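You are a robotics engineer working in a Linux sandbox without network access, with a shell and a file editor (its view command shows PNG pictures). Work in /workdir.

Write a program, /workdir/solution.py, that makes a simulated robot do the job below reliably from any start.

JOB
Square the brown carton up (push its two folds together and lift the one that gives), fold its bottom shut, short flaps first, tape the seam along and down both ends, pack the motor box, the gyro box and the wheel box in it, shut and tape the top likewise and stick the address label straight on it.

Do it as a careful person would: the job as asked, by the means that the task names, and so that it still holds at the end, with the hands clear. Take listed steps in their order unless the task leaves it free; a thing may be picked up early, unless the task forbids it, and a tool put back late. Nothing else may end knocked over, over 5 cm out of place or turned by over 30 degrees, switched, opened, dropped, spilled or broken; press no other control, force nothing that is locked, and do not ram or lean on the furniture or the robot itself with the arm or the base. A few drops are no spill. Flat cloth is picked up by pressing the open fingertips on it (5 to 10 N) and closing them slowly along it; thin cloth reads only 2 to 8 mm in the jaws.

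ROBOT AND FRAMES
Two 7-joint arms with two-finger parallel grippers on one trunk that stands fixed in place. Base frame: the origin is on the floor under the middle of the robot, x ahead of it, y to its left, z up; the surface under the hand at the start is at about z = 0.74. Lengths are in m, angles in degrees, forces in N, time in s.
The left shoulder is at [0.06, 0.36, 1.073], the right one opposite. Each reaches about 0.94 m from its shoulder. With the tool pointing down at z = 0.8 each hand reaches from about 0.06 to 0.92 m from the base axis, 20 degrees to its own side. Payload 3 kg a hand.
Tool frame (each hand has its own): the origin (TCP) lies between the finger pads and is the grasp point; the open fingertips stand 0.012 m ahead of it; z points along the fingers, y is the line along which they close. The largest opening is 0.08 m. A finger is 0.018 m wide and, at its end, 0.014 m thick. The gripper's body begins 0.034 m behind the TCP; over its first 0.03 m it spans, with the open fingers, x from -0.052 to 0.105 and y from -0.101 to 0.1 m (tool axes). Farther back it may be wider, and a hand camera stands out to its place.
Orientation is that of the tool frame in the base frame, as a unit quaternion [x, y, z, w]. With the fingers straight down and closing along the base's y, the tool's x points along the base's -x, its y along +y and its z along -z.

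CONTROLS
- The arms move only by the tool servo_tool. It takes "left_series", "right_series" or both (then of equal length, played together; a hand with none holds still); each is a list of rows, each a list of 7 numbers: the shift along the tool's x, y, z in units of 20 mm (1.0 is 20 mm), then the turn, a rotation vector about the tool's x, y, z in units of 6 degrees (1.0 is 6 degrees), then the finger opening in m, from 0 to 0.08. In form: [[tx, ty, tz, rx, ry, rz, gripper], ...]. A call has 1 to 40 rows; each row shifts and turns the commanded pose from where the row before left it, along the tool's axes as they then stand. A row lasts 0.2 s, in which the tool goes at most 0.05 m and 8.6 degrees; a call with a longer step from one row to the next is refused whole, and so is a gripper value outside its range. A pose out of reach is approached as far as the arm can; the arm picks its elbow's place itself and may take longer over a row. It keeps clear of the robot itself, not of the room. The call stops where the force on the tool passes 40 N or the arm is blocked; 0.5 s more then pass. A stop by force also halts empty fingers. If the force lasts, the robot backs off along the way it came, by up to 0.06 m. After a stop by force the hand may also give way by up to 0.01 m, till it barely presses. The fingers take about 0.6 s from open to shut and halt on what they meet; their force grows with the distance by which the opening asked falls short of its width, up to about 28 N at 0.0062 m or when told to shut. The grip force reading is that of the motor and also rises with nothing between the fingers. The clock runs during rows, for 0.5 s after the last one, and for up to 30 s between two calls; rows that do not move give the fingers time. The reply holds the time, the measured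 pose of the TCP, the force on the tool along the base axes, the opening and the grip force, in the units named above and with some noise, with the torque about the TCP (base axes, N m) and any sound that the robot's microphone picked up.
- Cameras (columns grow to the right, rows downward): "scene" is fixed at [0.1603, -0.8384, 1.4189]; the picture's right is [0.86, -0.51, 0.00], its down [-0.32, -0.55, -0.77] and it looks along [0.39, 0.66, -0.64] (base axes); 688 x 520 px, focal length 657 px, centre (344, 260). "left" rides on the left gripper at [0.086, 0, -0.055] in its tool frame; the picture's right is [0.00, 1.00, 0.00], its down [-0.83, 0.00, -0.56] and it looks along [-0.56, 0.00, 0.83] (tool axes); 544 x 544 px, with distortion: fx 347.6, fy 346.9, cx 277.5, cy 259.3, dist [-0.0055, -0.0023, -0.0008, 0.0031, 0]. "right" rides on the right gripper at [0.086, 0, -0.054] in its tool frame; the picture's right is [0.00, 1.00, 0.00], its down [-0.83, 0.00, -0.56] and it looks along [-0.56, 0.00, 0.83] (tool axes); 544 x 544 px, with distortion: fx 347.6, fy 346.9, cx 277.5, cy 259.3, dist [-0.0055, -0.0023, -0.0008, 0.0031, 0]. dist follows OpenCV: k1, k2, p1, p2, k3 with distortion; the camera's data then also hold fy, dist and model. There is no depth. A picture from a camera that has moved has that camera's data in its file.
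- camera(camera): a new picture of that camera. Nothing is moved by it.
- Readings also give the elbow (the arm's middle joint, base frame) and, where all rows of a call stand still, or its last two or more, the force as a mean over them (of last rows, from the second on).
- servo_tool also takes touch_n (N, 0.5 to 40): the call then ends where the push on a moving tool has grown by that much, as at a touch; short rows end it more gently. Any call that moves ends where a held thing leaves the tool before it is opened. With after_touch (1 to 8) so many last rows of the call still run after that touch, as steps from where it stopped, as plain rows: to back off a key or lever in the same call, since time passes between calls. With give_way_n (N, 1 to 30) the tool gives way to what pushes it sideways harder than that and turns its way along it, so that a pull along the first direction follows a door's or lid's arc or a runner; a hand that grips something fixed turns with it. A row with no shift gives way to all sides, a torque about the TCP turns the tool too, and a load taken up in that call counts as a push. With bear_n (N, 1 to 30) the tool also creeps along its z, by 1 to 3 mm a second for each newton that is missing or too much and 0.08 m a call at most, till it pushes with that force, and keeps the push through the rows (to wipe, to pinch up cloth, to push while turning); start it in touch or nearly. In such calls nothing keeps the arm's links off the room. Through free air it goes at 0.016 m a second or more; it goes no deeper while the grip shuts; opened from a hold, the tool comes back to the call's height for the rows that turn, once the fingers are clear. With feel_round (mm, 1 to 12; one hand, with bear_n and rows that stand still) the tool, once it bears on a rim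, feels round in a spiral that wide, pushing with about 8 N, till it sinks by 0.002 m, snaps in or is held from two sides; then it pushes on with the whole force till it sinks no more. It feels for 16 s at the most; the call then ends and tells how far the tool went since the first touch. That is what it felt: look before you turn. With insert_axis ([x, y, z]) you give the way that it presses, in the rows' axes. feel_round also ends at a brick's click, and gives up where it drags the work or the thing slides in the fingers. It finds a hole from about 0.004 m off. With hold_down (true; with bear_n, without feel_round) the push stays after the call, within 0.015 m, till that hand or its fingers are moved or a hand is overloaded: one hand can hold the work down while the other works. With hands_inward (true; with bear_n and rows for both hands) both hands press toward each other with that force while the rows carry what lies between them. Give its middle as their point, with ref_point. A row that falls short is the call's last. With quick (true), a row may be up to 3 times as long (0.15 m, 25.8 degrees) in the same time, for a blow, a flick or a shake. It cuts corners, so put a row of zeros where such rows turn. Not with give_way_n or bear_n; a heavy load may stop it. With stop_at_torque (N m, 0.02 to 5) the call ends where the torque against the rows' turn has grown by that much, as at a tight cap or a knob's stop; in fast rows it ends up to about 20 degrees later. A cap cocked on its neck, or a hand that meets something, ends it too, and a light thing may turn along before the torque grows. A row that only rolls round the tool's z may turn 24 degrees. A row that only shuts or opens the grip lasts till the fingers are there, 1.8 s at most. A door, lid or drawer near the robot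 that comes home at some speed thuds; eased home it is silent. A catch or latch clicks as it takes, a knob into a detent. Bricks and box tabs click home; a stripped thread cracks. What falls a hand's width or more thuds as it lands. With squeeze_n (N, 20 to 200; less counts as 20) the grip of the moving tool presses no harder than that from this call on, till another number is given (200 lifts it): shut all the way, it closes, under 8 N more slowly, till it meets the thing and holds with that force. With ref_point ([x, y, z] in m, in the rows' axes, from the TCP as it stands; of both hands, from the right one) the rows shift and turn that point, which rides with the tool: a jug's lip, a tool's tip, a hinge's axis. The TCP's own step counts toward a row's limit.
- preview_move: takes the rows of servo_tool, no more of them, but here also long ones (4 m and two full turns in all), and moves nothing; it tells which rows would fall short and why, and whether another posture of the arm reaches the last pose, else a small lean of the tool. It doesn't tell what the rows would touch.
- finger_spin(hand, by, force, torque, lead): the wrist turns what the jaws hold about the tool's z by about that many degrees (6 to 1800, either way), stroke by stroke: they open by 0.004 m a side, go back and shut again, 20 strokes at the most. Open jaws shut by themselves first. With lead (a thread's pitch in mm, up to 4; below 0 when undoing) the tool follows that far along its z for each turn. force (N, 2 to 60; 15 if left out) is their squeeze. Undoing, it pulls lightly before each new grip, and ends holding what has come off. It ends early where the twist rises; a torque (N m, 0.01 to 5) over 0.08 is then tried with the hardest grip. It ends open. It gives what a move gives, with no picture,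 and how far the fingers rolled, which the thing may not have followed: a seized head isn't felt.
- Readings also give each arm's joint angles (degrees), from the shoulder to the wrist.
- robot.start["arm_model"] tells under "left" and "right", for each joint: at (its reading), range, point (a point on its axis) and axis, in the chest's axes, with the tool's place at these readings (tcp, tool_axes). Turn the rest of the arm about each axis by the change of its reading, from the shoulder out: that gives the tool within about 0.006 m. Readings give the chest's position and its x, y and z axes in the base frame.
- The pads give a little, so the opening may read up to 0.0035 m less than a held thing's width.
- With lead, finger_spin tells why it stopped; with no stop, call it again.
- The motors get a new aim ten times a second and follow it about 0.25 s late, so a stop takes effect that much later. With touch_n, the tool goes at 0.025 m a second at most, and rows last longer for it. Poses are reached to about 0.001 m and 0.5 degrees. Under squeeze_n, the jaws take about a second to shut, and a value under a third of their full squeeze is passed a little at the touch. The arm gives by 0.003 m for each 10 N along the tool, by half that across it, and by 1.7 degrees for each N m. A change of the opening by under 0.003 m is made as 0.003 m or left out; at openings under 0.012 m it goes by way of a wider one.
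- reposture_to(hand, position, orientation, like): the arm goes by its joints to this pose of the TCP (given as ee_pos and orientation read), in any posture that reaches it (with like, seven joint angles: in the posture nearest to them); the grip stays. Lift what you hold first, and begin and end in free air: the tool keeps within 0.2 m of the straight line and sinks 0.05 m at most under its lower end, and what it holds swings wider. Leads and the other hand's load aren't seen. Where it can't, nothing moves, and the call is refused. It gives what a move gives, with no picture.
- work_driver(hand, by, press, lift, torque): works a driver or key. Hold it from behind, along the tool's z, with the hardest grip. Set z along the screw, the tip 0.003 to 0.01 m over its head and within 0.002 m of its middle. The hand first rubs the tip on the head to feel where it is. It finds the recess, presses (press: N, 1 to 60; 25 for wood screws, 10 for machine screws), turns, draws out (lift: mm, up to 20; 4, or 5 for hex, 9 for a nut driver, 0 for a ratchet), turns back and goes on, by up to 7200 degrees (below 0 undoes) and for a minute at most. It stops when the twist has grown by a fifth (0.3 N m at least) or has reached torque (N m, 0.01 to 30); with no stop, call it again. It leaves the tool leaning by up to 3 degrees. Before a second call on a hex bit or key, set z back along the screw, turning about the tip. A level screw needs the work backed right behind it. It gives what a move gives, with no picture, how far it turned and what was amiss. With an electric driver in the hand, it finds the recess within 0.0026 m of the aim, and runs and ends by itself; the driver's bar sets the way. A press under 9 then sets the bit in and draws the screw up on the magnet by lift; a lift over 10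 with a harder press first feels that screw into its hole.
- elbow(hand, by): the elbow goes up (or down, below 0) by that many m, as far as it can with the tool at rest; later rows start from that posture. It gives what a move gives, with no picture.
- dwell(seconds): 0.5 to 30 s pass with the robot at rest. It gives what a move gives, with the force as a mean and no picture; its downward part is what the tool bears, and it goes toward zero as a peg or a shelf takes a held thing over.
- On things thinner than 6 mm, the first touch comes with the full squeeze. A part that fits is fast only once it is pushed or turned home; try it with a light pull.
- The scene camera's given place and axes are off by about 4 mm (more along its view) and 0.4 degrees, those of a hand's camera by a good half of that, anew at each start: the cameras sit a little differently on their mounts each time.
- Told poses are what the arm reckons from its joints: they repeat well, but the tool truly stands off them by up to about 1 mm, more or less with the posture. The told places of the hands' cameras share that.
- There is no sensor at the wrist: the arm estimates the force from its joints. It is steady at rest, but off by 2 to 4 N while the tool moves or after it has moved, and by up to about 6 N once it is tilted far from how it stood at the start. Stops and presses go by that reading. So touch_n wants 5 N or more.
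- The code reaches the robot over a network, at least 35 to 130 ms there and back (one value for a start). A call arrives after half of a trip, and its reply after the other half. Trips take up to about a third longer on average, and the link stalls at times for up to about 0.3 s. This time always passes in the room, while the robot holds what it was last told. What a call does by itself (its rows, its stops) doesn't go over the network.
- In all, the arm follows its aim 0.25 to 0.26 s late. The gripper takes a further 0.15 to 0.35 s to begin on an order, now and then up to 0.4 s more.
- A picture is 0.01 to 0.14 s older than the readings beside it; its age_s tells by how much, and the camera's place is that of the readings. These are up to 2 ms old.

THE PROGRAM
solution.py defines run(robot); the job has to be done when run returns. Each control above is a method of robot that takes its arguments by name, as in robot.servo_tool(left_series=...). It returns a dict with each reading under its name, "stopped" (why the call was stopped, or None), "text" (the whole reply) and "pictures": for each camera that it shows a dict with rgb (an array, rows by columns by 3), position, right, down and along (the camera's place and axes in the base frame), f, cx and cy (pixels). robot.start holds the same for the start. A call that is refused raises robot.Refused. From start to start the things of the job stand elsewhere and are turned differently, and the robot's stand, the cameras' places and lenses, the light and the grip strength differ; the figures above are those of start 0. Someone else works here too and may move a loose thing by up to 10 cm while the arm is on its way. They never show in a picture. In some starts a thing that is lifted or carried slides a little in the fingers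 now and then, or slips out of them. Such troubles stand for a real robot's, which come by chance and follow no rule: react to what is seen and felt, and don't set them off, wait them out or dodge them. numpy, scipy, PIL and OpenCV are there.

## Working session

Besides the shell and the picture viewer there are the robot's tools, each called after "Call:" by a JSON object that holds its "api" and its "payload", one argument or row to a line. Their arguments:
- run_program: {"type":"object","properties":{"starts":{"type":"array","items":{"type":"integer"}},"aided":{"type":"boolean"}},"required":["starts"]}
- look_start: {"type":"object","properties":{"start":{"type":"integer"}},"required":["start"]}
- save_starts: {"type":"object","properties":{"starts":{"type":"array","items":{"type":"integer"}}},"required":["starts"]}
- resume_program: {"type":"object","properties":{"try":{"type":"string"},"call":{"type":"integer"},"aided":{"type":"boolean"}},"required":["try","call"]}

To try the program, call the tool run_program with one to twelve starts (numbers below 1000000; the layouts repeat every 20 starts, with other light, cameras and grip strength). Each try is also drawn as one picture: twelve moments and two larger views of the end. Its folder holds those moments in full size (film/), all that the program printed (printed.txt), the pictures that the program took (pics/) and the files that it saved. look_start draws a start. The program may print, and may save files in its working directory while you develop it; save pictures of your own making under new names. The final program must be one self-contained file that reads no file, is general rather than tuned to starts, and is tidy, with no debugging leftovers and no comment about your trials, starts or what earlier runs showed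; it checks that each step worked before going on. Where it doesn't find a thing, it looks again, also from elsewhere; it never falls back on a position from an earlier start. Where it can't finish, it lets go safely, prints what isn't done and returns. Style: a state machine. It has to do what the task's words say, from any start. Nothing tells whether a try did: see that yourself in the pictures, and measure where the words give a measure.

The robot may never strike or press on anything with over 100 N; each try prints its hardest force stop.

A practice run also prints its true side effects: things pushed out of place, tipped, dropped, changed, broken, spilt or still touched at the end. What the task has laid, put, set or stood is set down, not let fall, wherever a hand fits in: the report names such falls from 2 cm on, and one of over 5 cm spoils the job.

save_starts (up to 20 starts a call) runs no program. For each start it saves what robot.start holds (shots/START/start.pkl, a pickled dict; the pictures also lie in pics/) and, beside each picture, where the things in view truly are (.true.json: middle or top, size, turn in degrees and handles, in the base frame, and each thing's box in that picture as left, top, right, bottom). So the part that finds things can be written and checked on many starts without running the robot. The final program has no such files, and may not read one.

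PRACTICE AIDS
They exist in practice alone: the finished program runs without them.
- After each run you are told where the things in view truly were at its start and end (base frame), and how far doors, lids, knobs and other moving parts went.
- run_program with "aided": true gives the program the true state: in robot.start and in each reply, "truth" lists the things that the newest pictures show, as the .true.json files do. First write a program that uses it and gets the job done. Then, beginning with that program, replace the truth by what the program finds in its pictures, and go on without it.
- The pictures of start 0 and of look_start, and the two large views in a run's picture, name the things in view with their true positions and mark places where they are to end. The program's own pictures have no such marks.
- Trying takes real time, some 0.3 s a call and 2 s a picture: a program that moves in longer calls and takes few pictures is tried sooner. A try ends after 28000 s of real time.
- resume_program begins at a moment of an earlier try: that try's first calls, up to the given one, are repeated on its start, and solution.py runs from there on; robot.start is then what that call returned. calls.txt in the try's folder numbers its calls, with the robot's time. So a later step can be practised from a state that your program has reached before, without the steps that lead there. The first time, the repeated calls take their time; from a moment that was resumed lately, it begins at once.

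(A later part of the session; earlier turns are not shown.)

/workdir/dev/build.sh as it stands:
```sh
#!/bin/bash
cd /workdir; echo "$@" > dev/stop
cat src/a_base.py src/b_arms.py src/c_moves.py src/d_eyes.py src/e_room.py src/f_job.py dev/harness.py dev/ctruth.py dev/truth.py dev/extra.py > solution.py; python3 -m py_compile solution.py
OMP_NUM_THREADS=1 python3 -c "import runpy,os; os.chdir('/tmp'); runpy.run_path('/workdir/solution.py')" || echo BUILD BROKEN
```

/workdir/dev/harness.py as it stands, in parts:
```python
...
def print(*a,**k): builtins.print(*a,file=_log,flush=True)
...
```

View /workdir/tmp/all371.png

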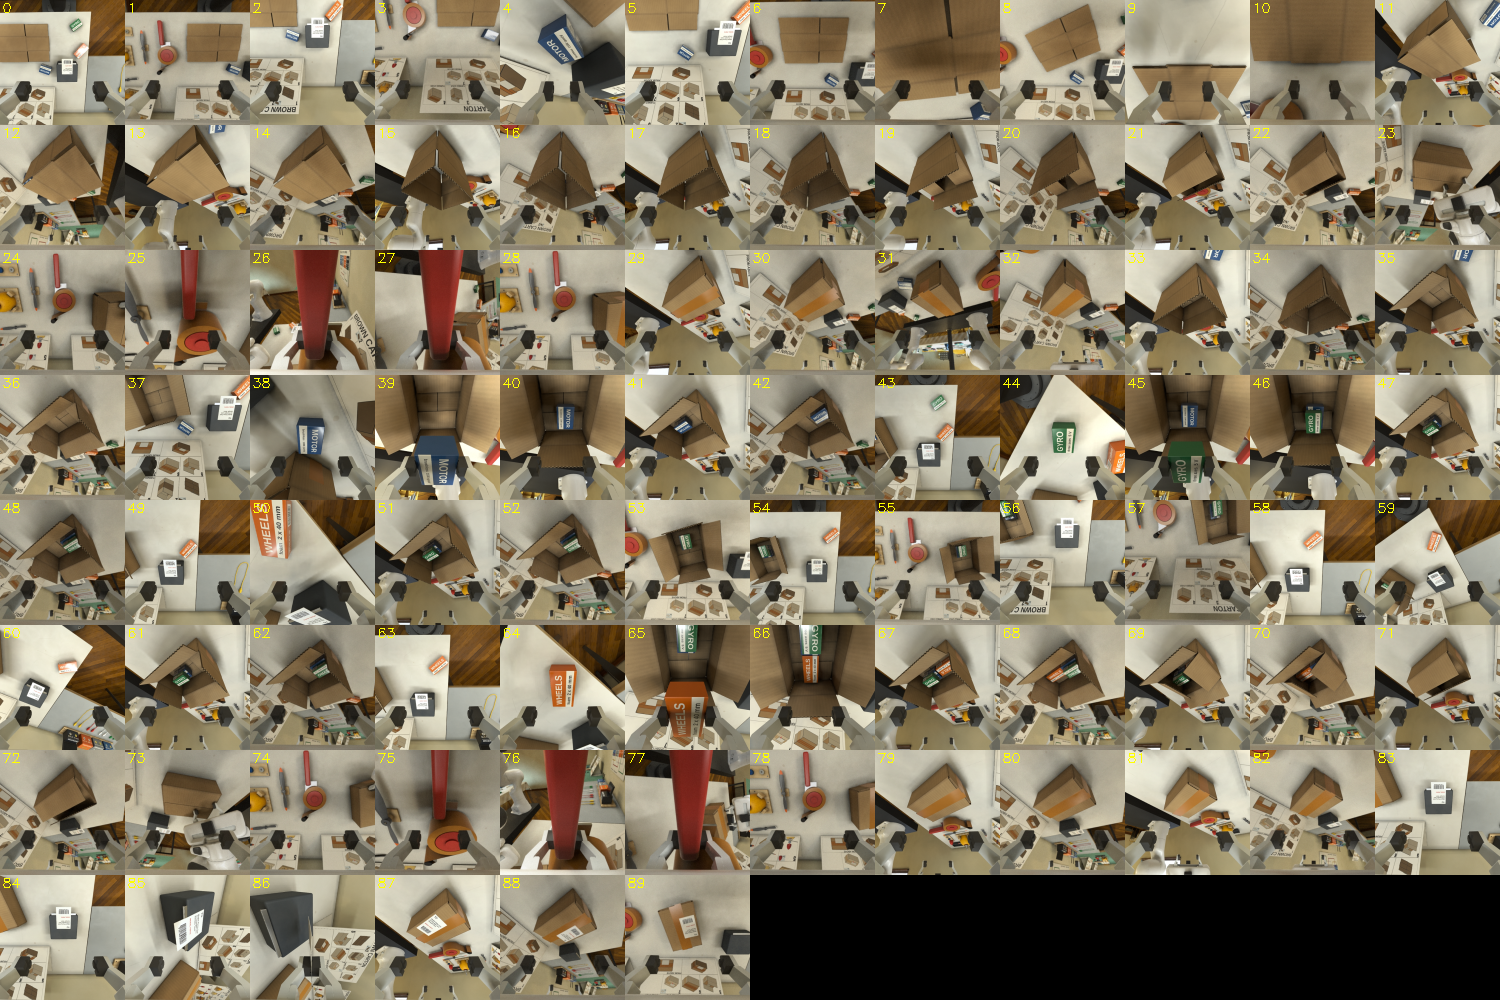

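View /workdir/tmp/all373.png

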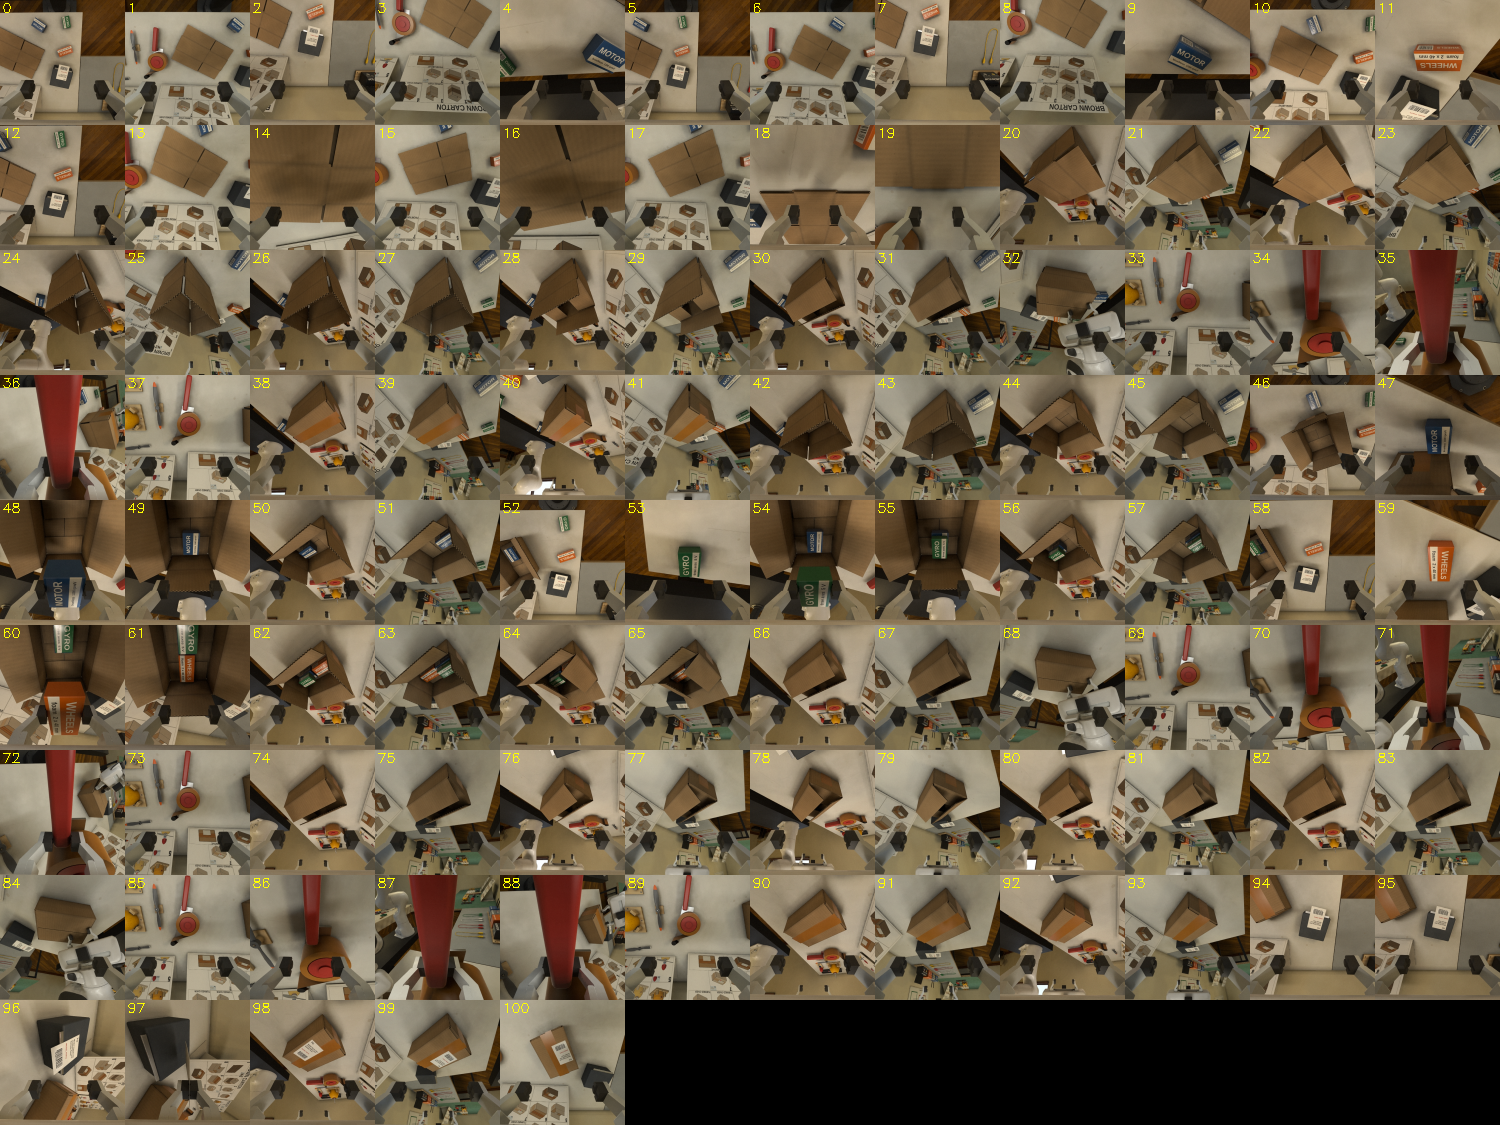

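```bash
cd /workdir; bash dev/build.sh; cat dev/brief.py
```

```text
import sys,glob,re
for d in sorted(glob.glob('/workdir/runs/%s*'%sys.argv[1])):
    print('####',d.split('/')[-1]); state=''
    try: L=open(d+'/log.txt').read().split('\n')
    except OSError: continue
    for l in L:
        if l.startswith('=='): state=l[3:]; continue
        m=re.search(r'err +(\S+) +(\S+) +(\S+)',l)
        if m:
            if max(abs(float(m[1])),abs(float(m[2])))<6 and abs(float(m[3]))<3: continue
        elif re.match(r' +\d+ (tape gun|carton|tube|label|\w+ box).* at ',l) or 'taped True' in l or re.match(r' +[lr] \[',l) or not l: continue
        if re.search(r"SOUND.*\['(rip, )*snap(, rip)*'\]",l): continue
        m=re.search(r'roller skew (\S+) slid (\S+) gap (\S+)',l)
        if m and abs(float(m[2])-3)<6 and float(m[3])<24: continue
        m=re.search(r'in hand \w+ box \[ *(\S+) +\S+ +(\S+) *\] (\S+)',l)
        if m and abs(float(m[1]))<4.5 and float(m[3])<5: continue
        m=re.search(r'in hand red .*\] (\S+)',l)
        if m and float(m[1])<2.6: continue
        if state: print(' ['+state+']'); state=''
        print(l[:int(sys.argv[2]) if len(sys.argv)>2 else 170])
```

Call:
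{"api": "run_program", "payload": {
  "starts": [374,375],
  "aided": true
}}

```text
start 374: the program ran to its end; ended at 1036 s after 499 calls; force stops 1, the hardest at 40 N; side effects: none; picture: runs/178_start374/film.png
truly, at the start (base frame, m): motor box middle [0.435, 0.248, 0.758], turned -165.0 degrees; brown carton inside top [0.415, -0.038, 0.811], turned -111.0 degrees; gyro box middle [0.339, 0.238, 0.753], turned 61.0 degrees; wheel box middle [0.358, 0.141, 0.755], turned 167.0 degrees; address label middle [0.562, 0.187, 0.815], turned -53.0 degrees; label feeder middle [0.592, 0.21, 0.777], turned -53.0 degrees; carton leaflet middle [0.79, -0.147, 0.873], turned -86.0 degrees; brown carton back top flap middle [0.475, -0.206, 0.75], turned to 0.0 degrees (shut 90.0, open 0.0); brown carton front top flap middle [0.525, -0.081, 0.742], turned to 0.0 degrees (shut 90.0, open 0.0); brown carton left top flap middle [0.531, -0.054, 0.748], turned to 0.0 degrees (shut 90.0, open 0.0); brown carton right top flap middle [0.462, -0.231, 0.744], turned to -0.0 degrees (shut 90.0, open 0.0); yellow video lead middle [0.63, 0.575, 0.743]; brown carton back wall middle [0.402, -0.178, 0.75], turned to 178.0 degrees (shut 90.0, open 0.0); brown carton left wall middle [0.461, -0.026, 0.748], turned to 2.0 degrees (shut 90.0, open 0.0); red tape gun middle [0.471, -0.362, 0.769], turned -7.0 degrees; brown carton right wall middle [0.392, -0.203, 0.744], turned to 2.0 degrees (shut 90.0, open 0.0)
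truly, at the end (base frame, m): brown carton middle [0.445, -0.022, 0.786], turned 22.0 degrees; address label middle [0.457, -0.058, 0.833], turned -68.0 degrees; new propeller middle [0.449, -0.51, 0.765], turned 0.0 degrees; label feeder middle [0.592, 0.21, 0.777], turned -53.0 degrees; thick washer middle [0.354, -0.602, 0.751], turned 90.0 degrees; red tape gun middle [0.459, -0.36, 0.769], turned -7.0 degrees; knurled nut middle [0.354, -0.654, 0.753], turned 90.0 degrees; spinner cone middle [0.354, -0.714, 0.771], turned 90.0 degrees; brown carton front top flap middle [0.457, -0.054, 0.831], turned to 90.2 degrees (shut 90.0, open 0.0); brown carton right top flap middle [0.53, -0.063, 0.827], turned to 89.9 degrees (shut 90.0, open 0.0); brown carton right wall middle [0.562, -0.05, 0.786], turned to 88.5 degrees (shut 90.0, open 0.0); brown carton left top flap middle [0.414, -0.109, 0.827], turned to 89.9 degrees (shut 90.0, open 0.0); broken propeller middle [0.671, -0.673, 0.745], turned -82.0 degrees; brown carton back top flap middle [0.487, -0.118, 0.831], turned to 89.9 degrees (shut 90.0, open 0.0)
truly, parts that move: brown carton back top flap turns from 90 (shut) to 0 (open) degrees: 0 at the start, -84.9 to 90.4 on the way, 89.9 at the end; brown carton front top flap turns from 90 (shut) to 0 (open) degrees: 0 at the start, -84.2 to 90.4 on the way, 90.2 at the end; brown carton left top flap turns from 90 (shut) to 0 (open) degrees: 0 at the start, 0 to 101.9 on the way, 89.9 at the end; brown carton right top flap turns from 90 (shut) to 0 (open) degrees: -0 at the start, -0 to 101.7 on the way, 89.9 at the end; brown carton back wall turns from 90 (shut) to 0 (open) degrees: 178 at the start, 46 to 178 on the way, 91.5 at the end; brown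 carton left wall turns from 90 (shut) to 0 (open) degrees: 2 at the start, 2 to 134 on the way, 88.5 at the end; brown carton right wall turns from 90 (shut) to 0 (open) degrees: 2 at the start, 2 to 134 on the way, 88.5 at the end; brown carton left bottom flap turns from 90 (shut) to 0 (open) degrees: 0 at the start, 0 to 154.8 on the way, 89.7 at the end

start 375: the program ran to its end; ended at 1068 s after 497 calls; force stops 0; side effects: none; picture: runs/178_start375/film.png
truly, at the start (base frame, m): motor box middle [0.341, 0.057, 0.758], turned 18.0 degrees; brown carton inside top [0.289, -0.104, 0.811], turned -88.0 degrees; gyro box middle [0.36, 0.184, 0.753], turned 96.0 degrees; wheel box middle [0.457, 0.165, 0.755], turned -121.0 degrees; address label middle [0.566, 0.121, 0.815], turned -72.0 degrees; red tape gun middle [0.454, -0.432, 0.769], turned -7.0 degrees; carton leaflet middle [0.786, -0.199, 0.873], turned -81.0 degrees; brown carton back top flap middle [0.412, -0.234, 0.75], turned to 0.0 degrees (shut 90.0, open 0.0); brown carton right top flap middle [0.409, -0.262, 0.744], turned to -0.0 degrees (shut 90.0, open 0.0); label feeder middle [0.602, 0.133, 0.777], turned -72.0 degrees; brown carton back wall middle [0.333, -0.237, 0.75], turned to 178.0 degrees (shut 90.0, open 0.0); brown carton right wall middle [0.334, -0.265, 0.744], turned to 2.0 degrees (shut 90.0, open 0.0); brown carton front top flap middle [0.407, -0.1, 0.742], turned to 0.0 degrees (shut 90.0, open 0.0); brown carton left top flap middle [0.402, -0.072, 0.748], turned to 0.0 degrees (shut 90.0, open 0.0); new propeller middle [0.449, -0.56, 0.765], turned 0.0 degrees; brown carton right bottom flap middle [0.259, -0.268, 0.744], turned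 to -0.0 degrees (shut 90.0, open 0.0)
truly, at the end (base frame, m): brown carton middle [0.45, -0.083, 0.786], turned 17.0 degrees; address label middle [0.46, -0.117, 0.833], turned -73.0 degrees; new propeller middle [0.449, -0.56, 0.765], turned 0.0 degrees; red tape gun middle [0.454, -0.43, 0.769], turned -6.0 degrees; label feeder middle [0.602, 0.133, 0.777], turned -72.0 degrees; thick washer middle [0.354, -0.652, 0.751], turned 90.0 degrees; knurled nut middle [0.354, -0.704, 0.753], turned 90.0 degrees; spinner cone middle [0.354, -0.764, 0.771], turned 90.0 degrees; brown carton back top flap middle [0.483, -0.182, 0.831], turned to 89.8 degrees (shut 90.0, open 0.0); brown carton back wall middle [0.493, -0.215, 0.786], turned to 91.5 degrees (shut 90.0, open 0.0); brown carton front top flap middle [0.46, -0.116, 0.831], turned to 90.2 degrees (shut 90.0, open 0.0); brown carton left top flap middle [0.411, -0.166, 0.827], turned to 89.8 degrees (shut 90.0, open 0.0)
truly, parts that move: brown carton back top flap turns from 90 (shut) to 0 (open) degrees: 0 at the start, -83.1 to 90.4 on the way, 89.8 at the end; brown carton right top flap turns from 90 (shut) to 0 (open) degrees: -0 at the start, -0 to 101.5 on the way, 89.8 at the end; brown carton back wall turns from 90 (shut) to 0 (open) degrees: 178 at the start, 46.2 to 178 on the way, 91.5 at the end; brown carton right wall turns from 90 (shut) to 0 (open) degrees: 2 at the start, 2 to 133.8 on the way, 88.5 at the end; brown carton front top flap turns from 90 (shut) to 0 (open) degrees: 0 at the start, -84.4 to 90.4 on the way, 90.2 at the end; brown carton left top flap turns from 90 (shut) to 0 (open) degrees: 0 at the start, 0 to 100.8 on the way, 89.8 at the end; brown carton right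 bottom flap turns from 90 (shut) to 0 (open) degrees: -0 at the start, -0 to 153.6 on the way, 89.7 at the end; brown carton left wall turns from 90 (shut) to 0 (open) degrees: 2 at the start, 2 to 133.8 on the way, 88.5 at the end
```

```bash
cd /workdir; cp versions/v6_run177.py solution.py; for r in runs/178_*; do echo $r; grep -n -B3 "STOP\|ODD" $r/log.txt | cut -c1-230; done
```

```text
runs/178_start374
7-   11 wheel box at 0.358 0.141 167 err  -0.5   0.3   0.5 q0.93
8-== make_room call 14 t=16
9-   17 wheel box at 0.359 0.141 167 err  -0.9  -0.2   0.1 q0.98
10:   STOP 20 stopped in row 5 (left hand): the force on the tool passed its limit at 40 N (the readings are from after the stop); the commanded pose is now the measured one
runs/178_start375
```

```bash
cd /workdir; head -30 runs/178_start374/log.txt | cut -c1-200; sed -n 1,30p runs/178_start374/calls.txt | tr '\n' ';'; grep -n "def touches_on" -A22 src/c_moves.py; grep -n "def persist" -A22 src/b_arms.py
```

```text
== survey call 1 t=1
   11 carton at 0.426 -0.116 69 err  -0.6  -0.8  -0.5 q0.97
   11 tape gun at 0.417 -0.373 -7 err   0.4  -0.3   0.3 q0.91
   11 label feeder at 0.592 0.209 37 err  -0.8  -0.4  -0.2 q0.81
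   11 motor box at 0.432 0.246 14 err   3.2   1.1  -1.2 q0.53
   11 gyro box at 0.339 0.238 61 err  -0.2   0.1  -0.2 q0.80
   11 wheel box at 0.358 0.141 167 err  -0.5   0.3   0.5 q0.93
== make_room call 14 t=16
   17 wheel box at 0.359 0.141 167 err  -0.9  -0.2   0.1 q0.98
   STOP 20 stopped in row 5 (left hand): the force on the tool passed its limit at 40 N (the readings are from after the stop); the commanded pose is now the measured one
   25 wheel box at 0.321 0.139 167 err  -0.2   0.1   0.4 q0.96
== make_room call 26 t=40
== place_flat call 28 t=44
   31 carton at 0.424 -0.116 68 err  -0.1  -2.0  -0.9 q0.97
   34 carton at 0.432 -0.110 -111 err  -7.9   3.5   0.4 q0.89
== place_flat call 39 t=65
   42 carton at 0.463 -0.104 114 err  -0.8  -2.6  -0.8 q0.97
   45 carton at 0.466 -0.111 -61 err   6.8  -3.3   3.8 q0.91
== place_flat call 50 t=81
   53 carton at 0.460 -0.101 141 err  -1.5  -1.9  -0.0 q0.97
   56 carton at 0.466 -0.104 -36 err   4.9  -0.6   2.8 q0.90
== place_flat call 61 t=95
   64 carton at 0.465 -0.101 144 err  -1.9  -2.2  -0.8 q0.97
== square_up call 65 t=101
   70 carton at 0.464 -0.101 -36 err  -2.3  -2.0  -1.1 q0.78
== place_tube call 85 t=154
   90 tube at 0.441 -0.081 -36 shear -1.2 err  -0.5   1.0  -0.2 (-0.5) q0.83
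== place_tube call 101 t=189
   106 tube at 0.471 -0.060 -93 shear -0.3 err  -0.7   1.0  -0.7 (-0.2) q0.83
== stand_up call 107 t=199
1 1.1 s dwell;2 3.9 s servo_tool;3 4.9 s dwell;4 5.0 s camera;5 6.1 s dwell;6 6.2 s camera;7 8.1 s servo_tool;8 9.2 s dwell;9 9.2 s camera;10 10.3 s dwell;11 10.4 s camera;12 13.5 s servo_tool;13 14.8 s reposture_to;14 15.9 s dwell;15 24.3 s servo_tool;16 25.4 s dwell;17 25.5 s camera;18 26.9 s servo_tool;19 28.1 s servo_tool;20 29.5 s servo_tool;21 32.3 s servo_tool;22 33.5 s servo_tool;23 38.0 s servo_tool;24 39.1 s dwell;25 39.2 s camera;26 40.3 s dwell;27 43.3 s servo_tool;28 44.4 s dwell;29 47.4 s servo_tool;30 48.5 s dwell;135:def touches_on(size):
136-    """The ways to set both fingertips on a top of that size and height, as far apart as it allows: each with its opening."""
137-    top = (TABLE + size[2]) * Z
138-    for spin in range(0, 360, 30):
139-        room = min((size[0] - 0.018) / max(abs(sin(spin)), 0.1), (size[1] - 0.018) / max(abs(cos(spin)), 0.1))
140-        for touch in (put(0.012 * Z, top, DOWN), put(NEAR_EDGE, top, leaning(X, 18, -X))):
141-            yield twist(Z, spin) @ touch, room - 0.014
142-
143-
144-def far_touches_on(size):
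145-    """Likewise with one fingertip of a hand that leans sideways, which reaches farther but cannot turn the thing."""
146-    touch = put(vec(0, -0.0205, 0.012), (TABLE + size[2]) * Z, leaning(X, 32, Y))
147-    return [(twist(Z, spin) @ touch, 0.013) for spin in range(0, 360, 15)]
148-
149-
150-def in_carton(end, height):
151-    """A hand between the short flaps, toward that end (1 is far, -1 near), its camera toward the other."""
152-    return Pose(vec(0.029 * end, 0, height), axes(-Z, -end * X))
153-
154-
155-def across_seam(rise):
156-    """The left fingertips on both long flaps, near the robot's end, the wrist away from the right arm."""
157-    push = vec(cos(50), -sin(50), 0)
142:    def persist(self, ways, tries=3, step=0.04, **options):
143-        """Like move, but after a jolt has stopped the hands they go on from where they are, more slowly."""
144-        try:
145-            self.move(ways, step=step, **options)
146-        except Trouble as trouble:
147-            if isinstance(trouble, Lost) or tries == 1:
148-                raise
149-            behind = np.sum([[np.linalg.norm(pose.p - self.aim[hand].p) for pose in way] for hand, way in ways.items()], 0)
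150-            rest = {hand: way[behind.argmin():] for hand, way in ways.items()}
151-            self.persist(rest, tries - 1, min(step / 2, 0.004), **options)
152-
153-    def shift(self, hands, by, **options):
154-        return self.move({hand: [self.aim[hand].shifted(by)] for hand in hands}, **options)
155-
156-    def grip(self, hand, opening, **options):
157-        self.opening[hand] = float(opening)
158-        self.order("servo_tool", **{hand + "_series": self.rows(hand, [self.aim[hand]])}, **options)
159-        self.trail.append(({hand: [self.aim[hand]]}, dict(self.opening)))
160-
161-    def set_down(self, hands):
162-        """Lowers what those hands hold till it touches, and lets it go."""
163-        for hand in filter(self.holds, hands):
164-            self.shift([hand], (TABLE + 0.014 - self.aim[hand].p[2]) * Z, touch_n=6)
```

```bash
cd /workdir; grep -l "STOP" runs/1[3-7]*/log.txt | wc -l; python3 - <<'P'
import glob,collections,re
C=collections.Counter(); N=0; ex=collections.defaultdict(list)
for f in sorted(glob.glob('/workdir/runs/*/log.txt')):
    r=int(f.split('/')[3].split('_')[0])
    if r<150: continue
    L=open(f).read().split('\n')
    if not L or L[0].startswith(('resumed','dt ')): continue
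    N+=1; st=''
    for l in L:
        if l.startswith('=='): st=l.split()[1]
        if 'STOP' in l:
            k=(st,re.sub(r'\d+','#',l.split(': ',1)[1] if ': ' in l else l)[:40]); C[k]+=1; ex[k].append(f.split('/')[3])
print(N)
for k,v in C.most_common(): print(v,k,ex[k][:8])
P
```

```text
40
18
4 ('pack', 'the held thing left the tool; the comman') ['153_start344', '164_start351', '164_start351', '164_start351']
3 ('make_room', 'the force on the tool passed its limit a') ['164_start354', '164_start357', '178_start374']
2 ('tape', 'the held thing left the tool; the comman') ['164_start354', '164_start354']
2 ('fold_short_flaps', 'the force on the tool passed its limit a') ['164_start357', '164_start357']
1 ('take_label', 'the force on the tool passed its limit a') ['153_start344']
1 ('take_gun', 'the held thing left the tool; the comman') ['164_start354']
1 ('pack', 'the force on the tool passed its limit a') ['164_start355']
```

```bash
cd /workdir; cmp solution.py versions/v6_run177.py && echo tidy
```

```text
tidy
```

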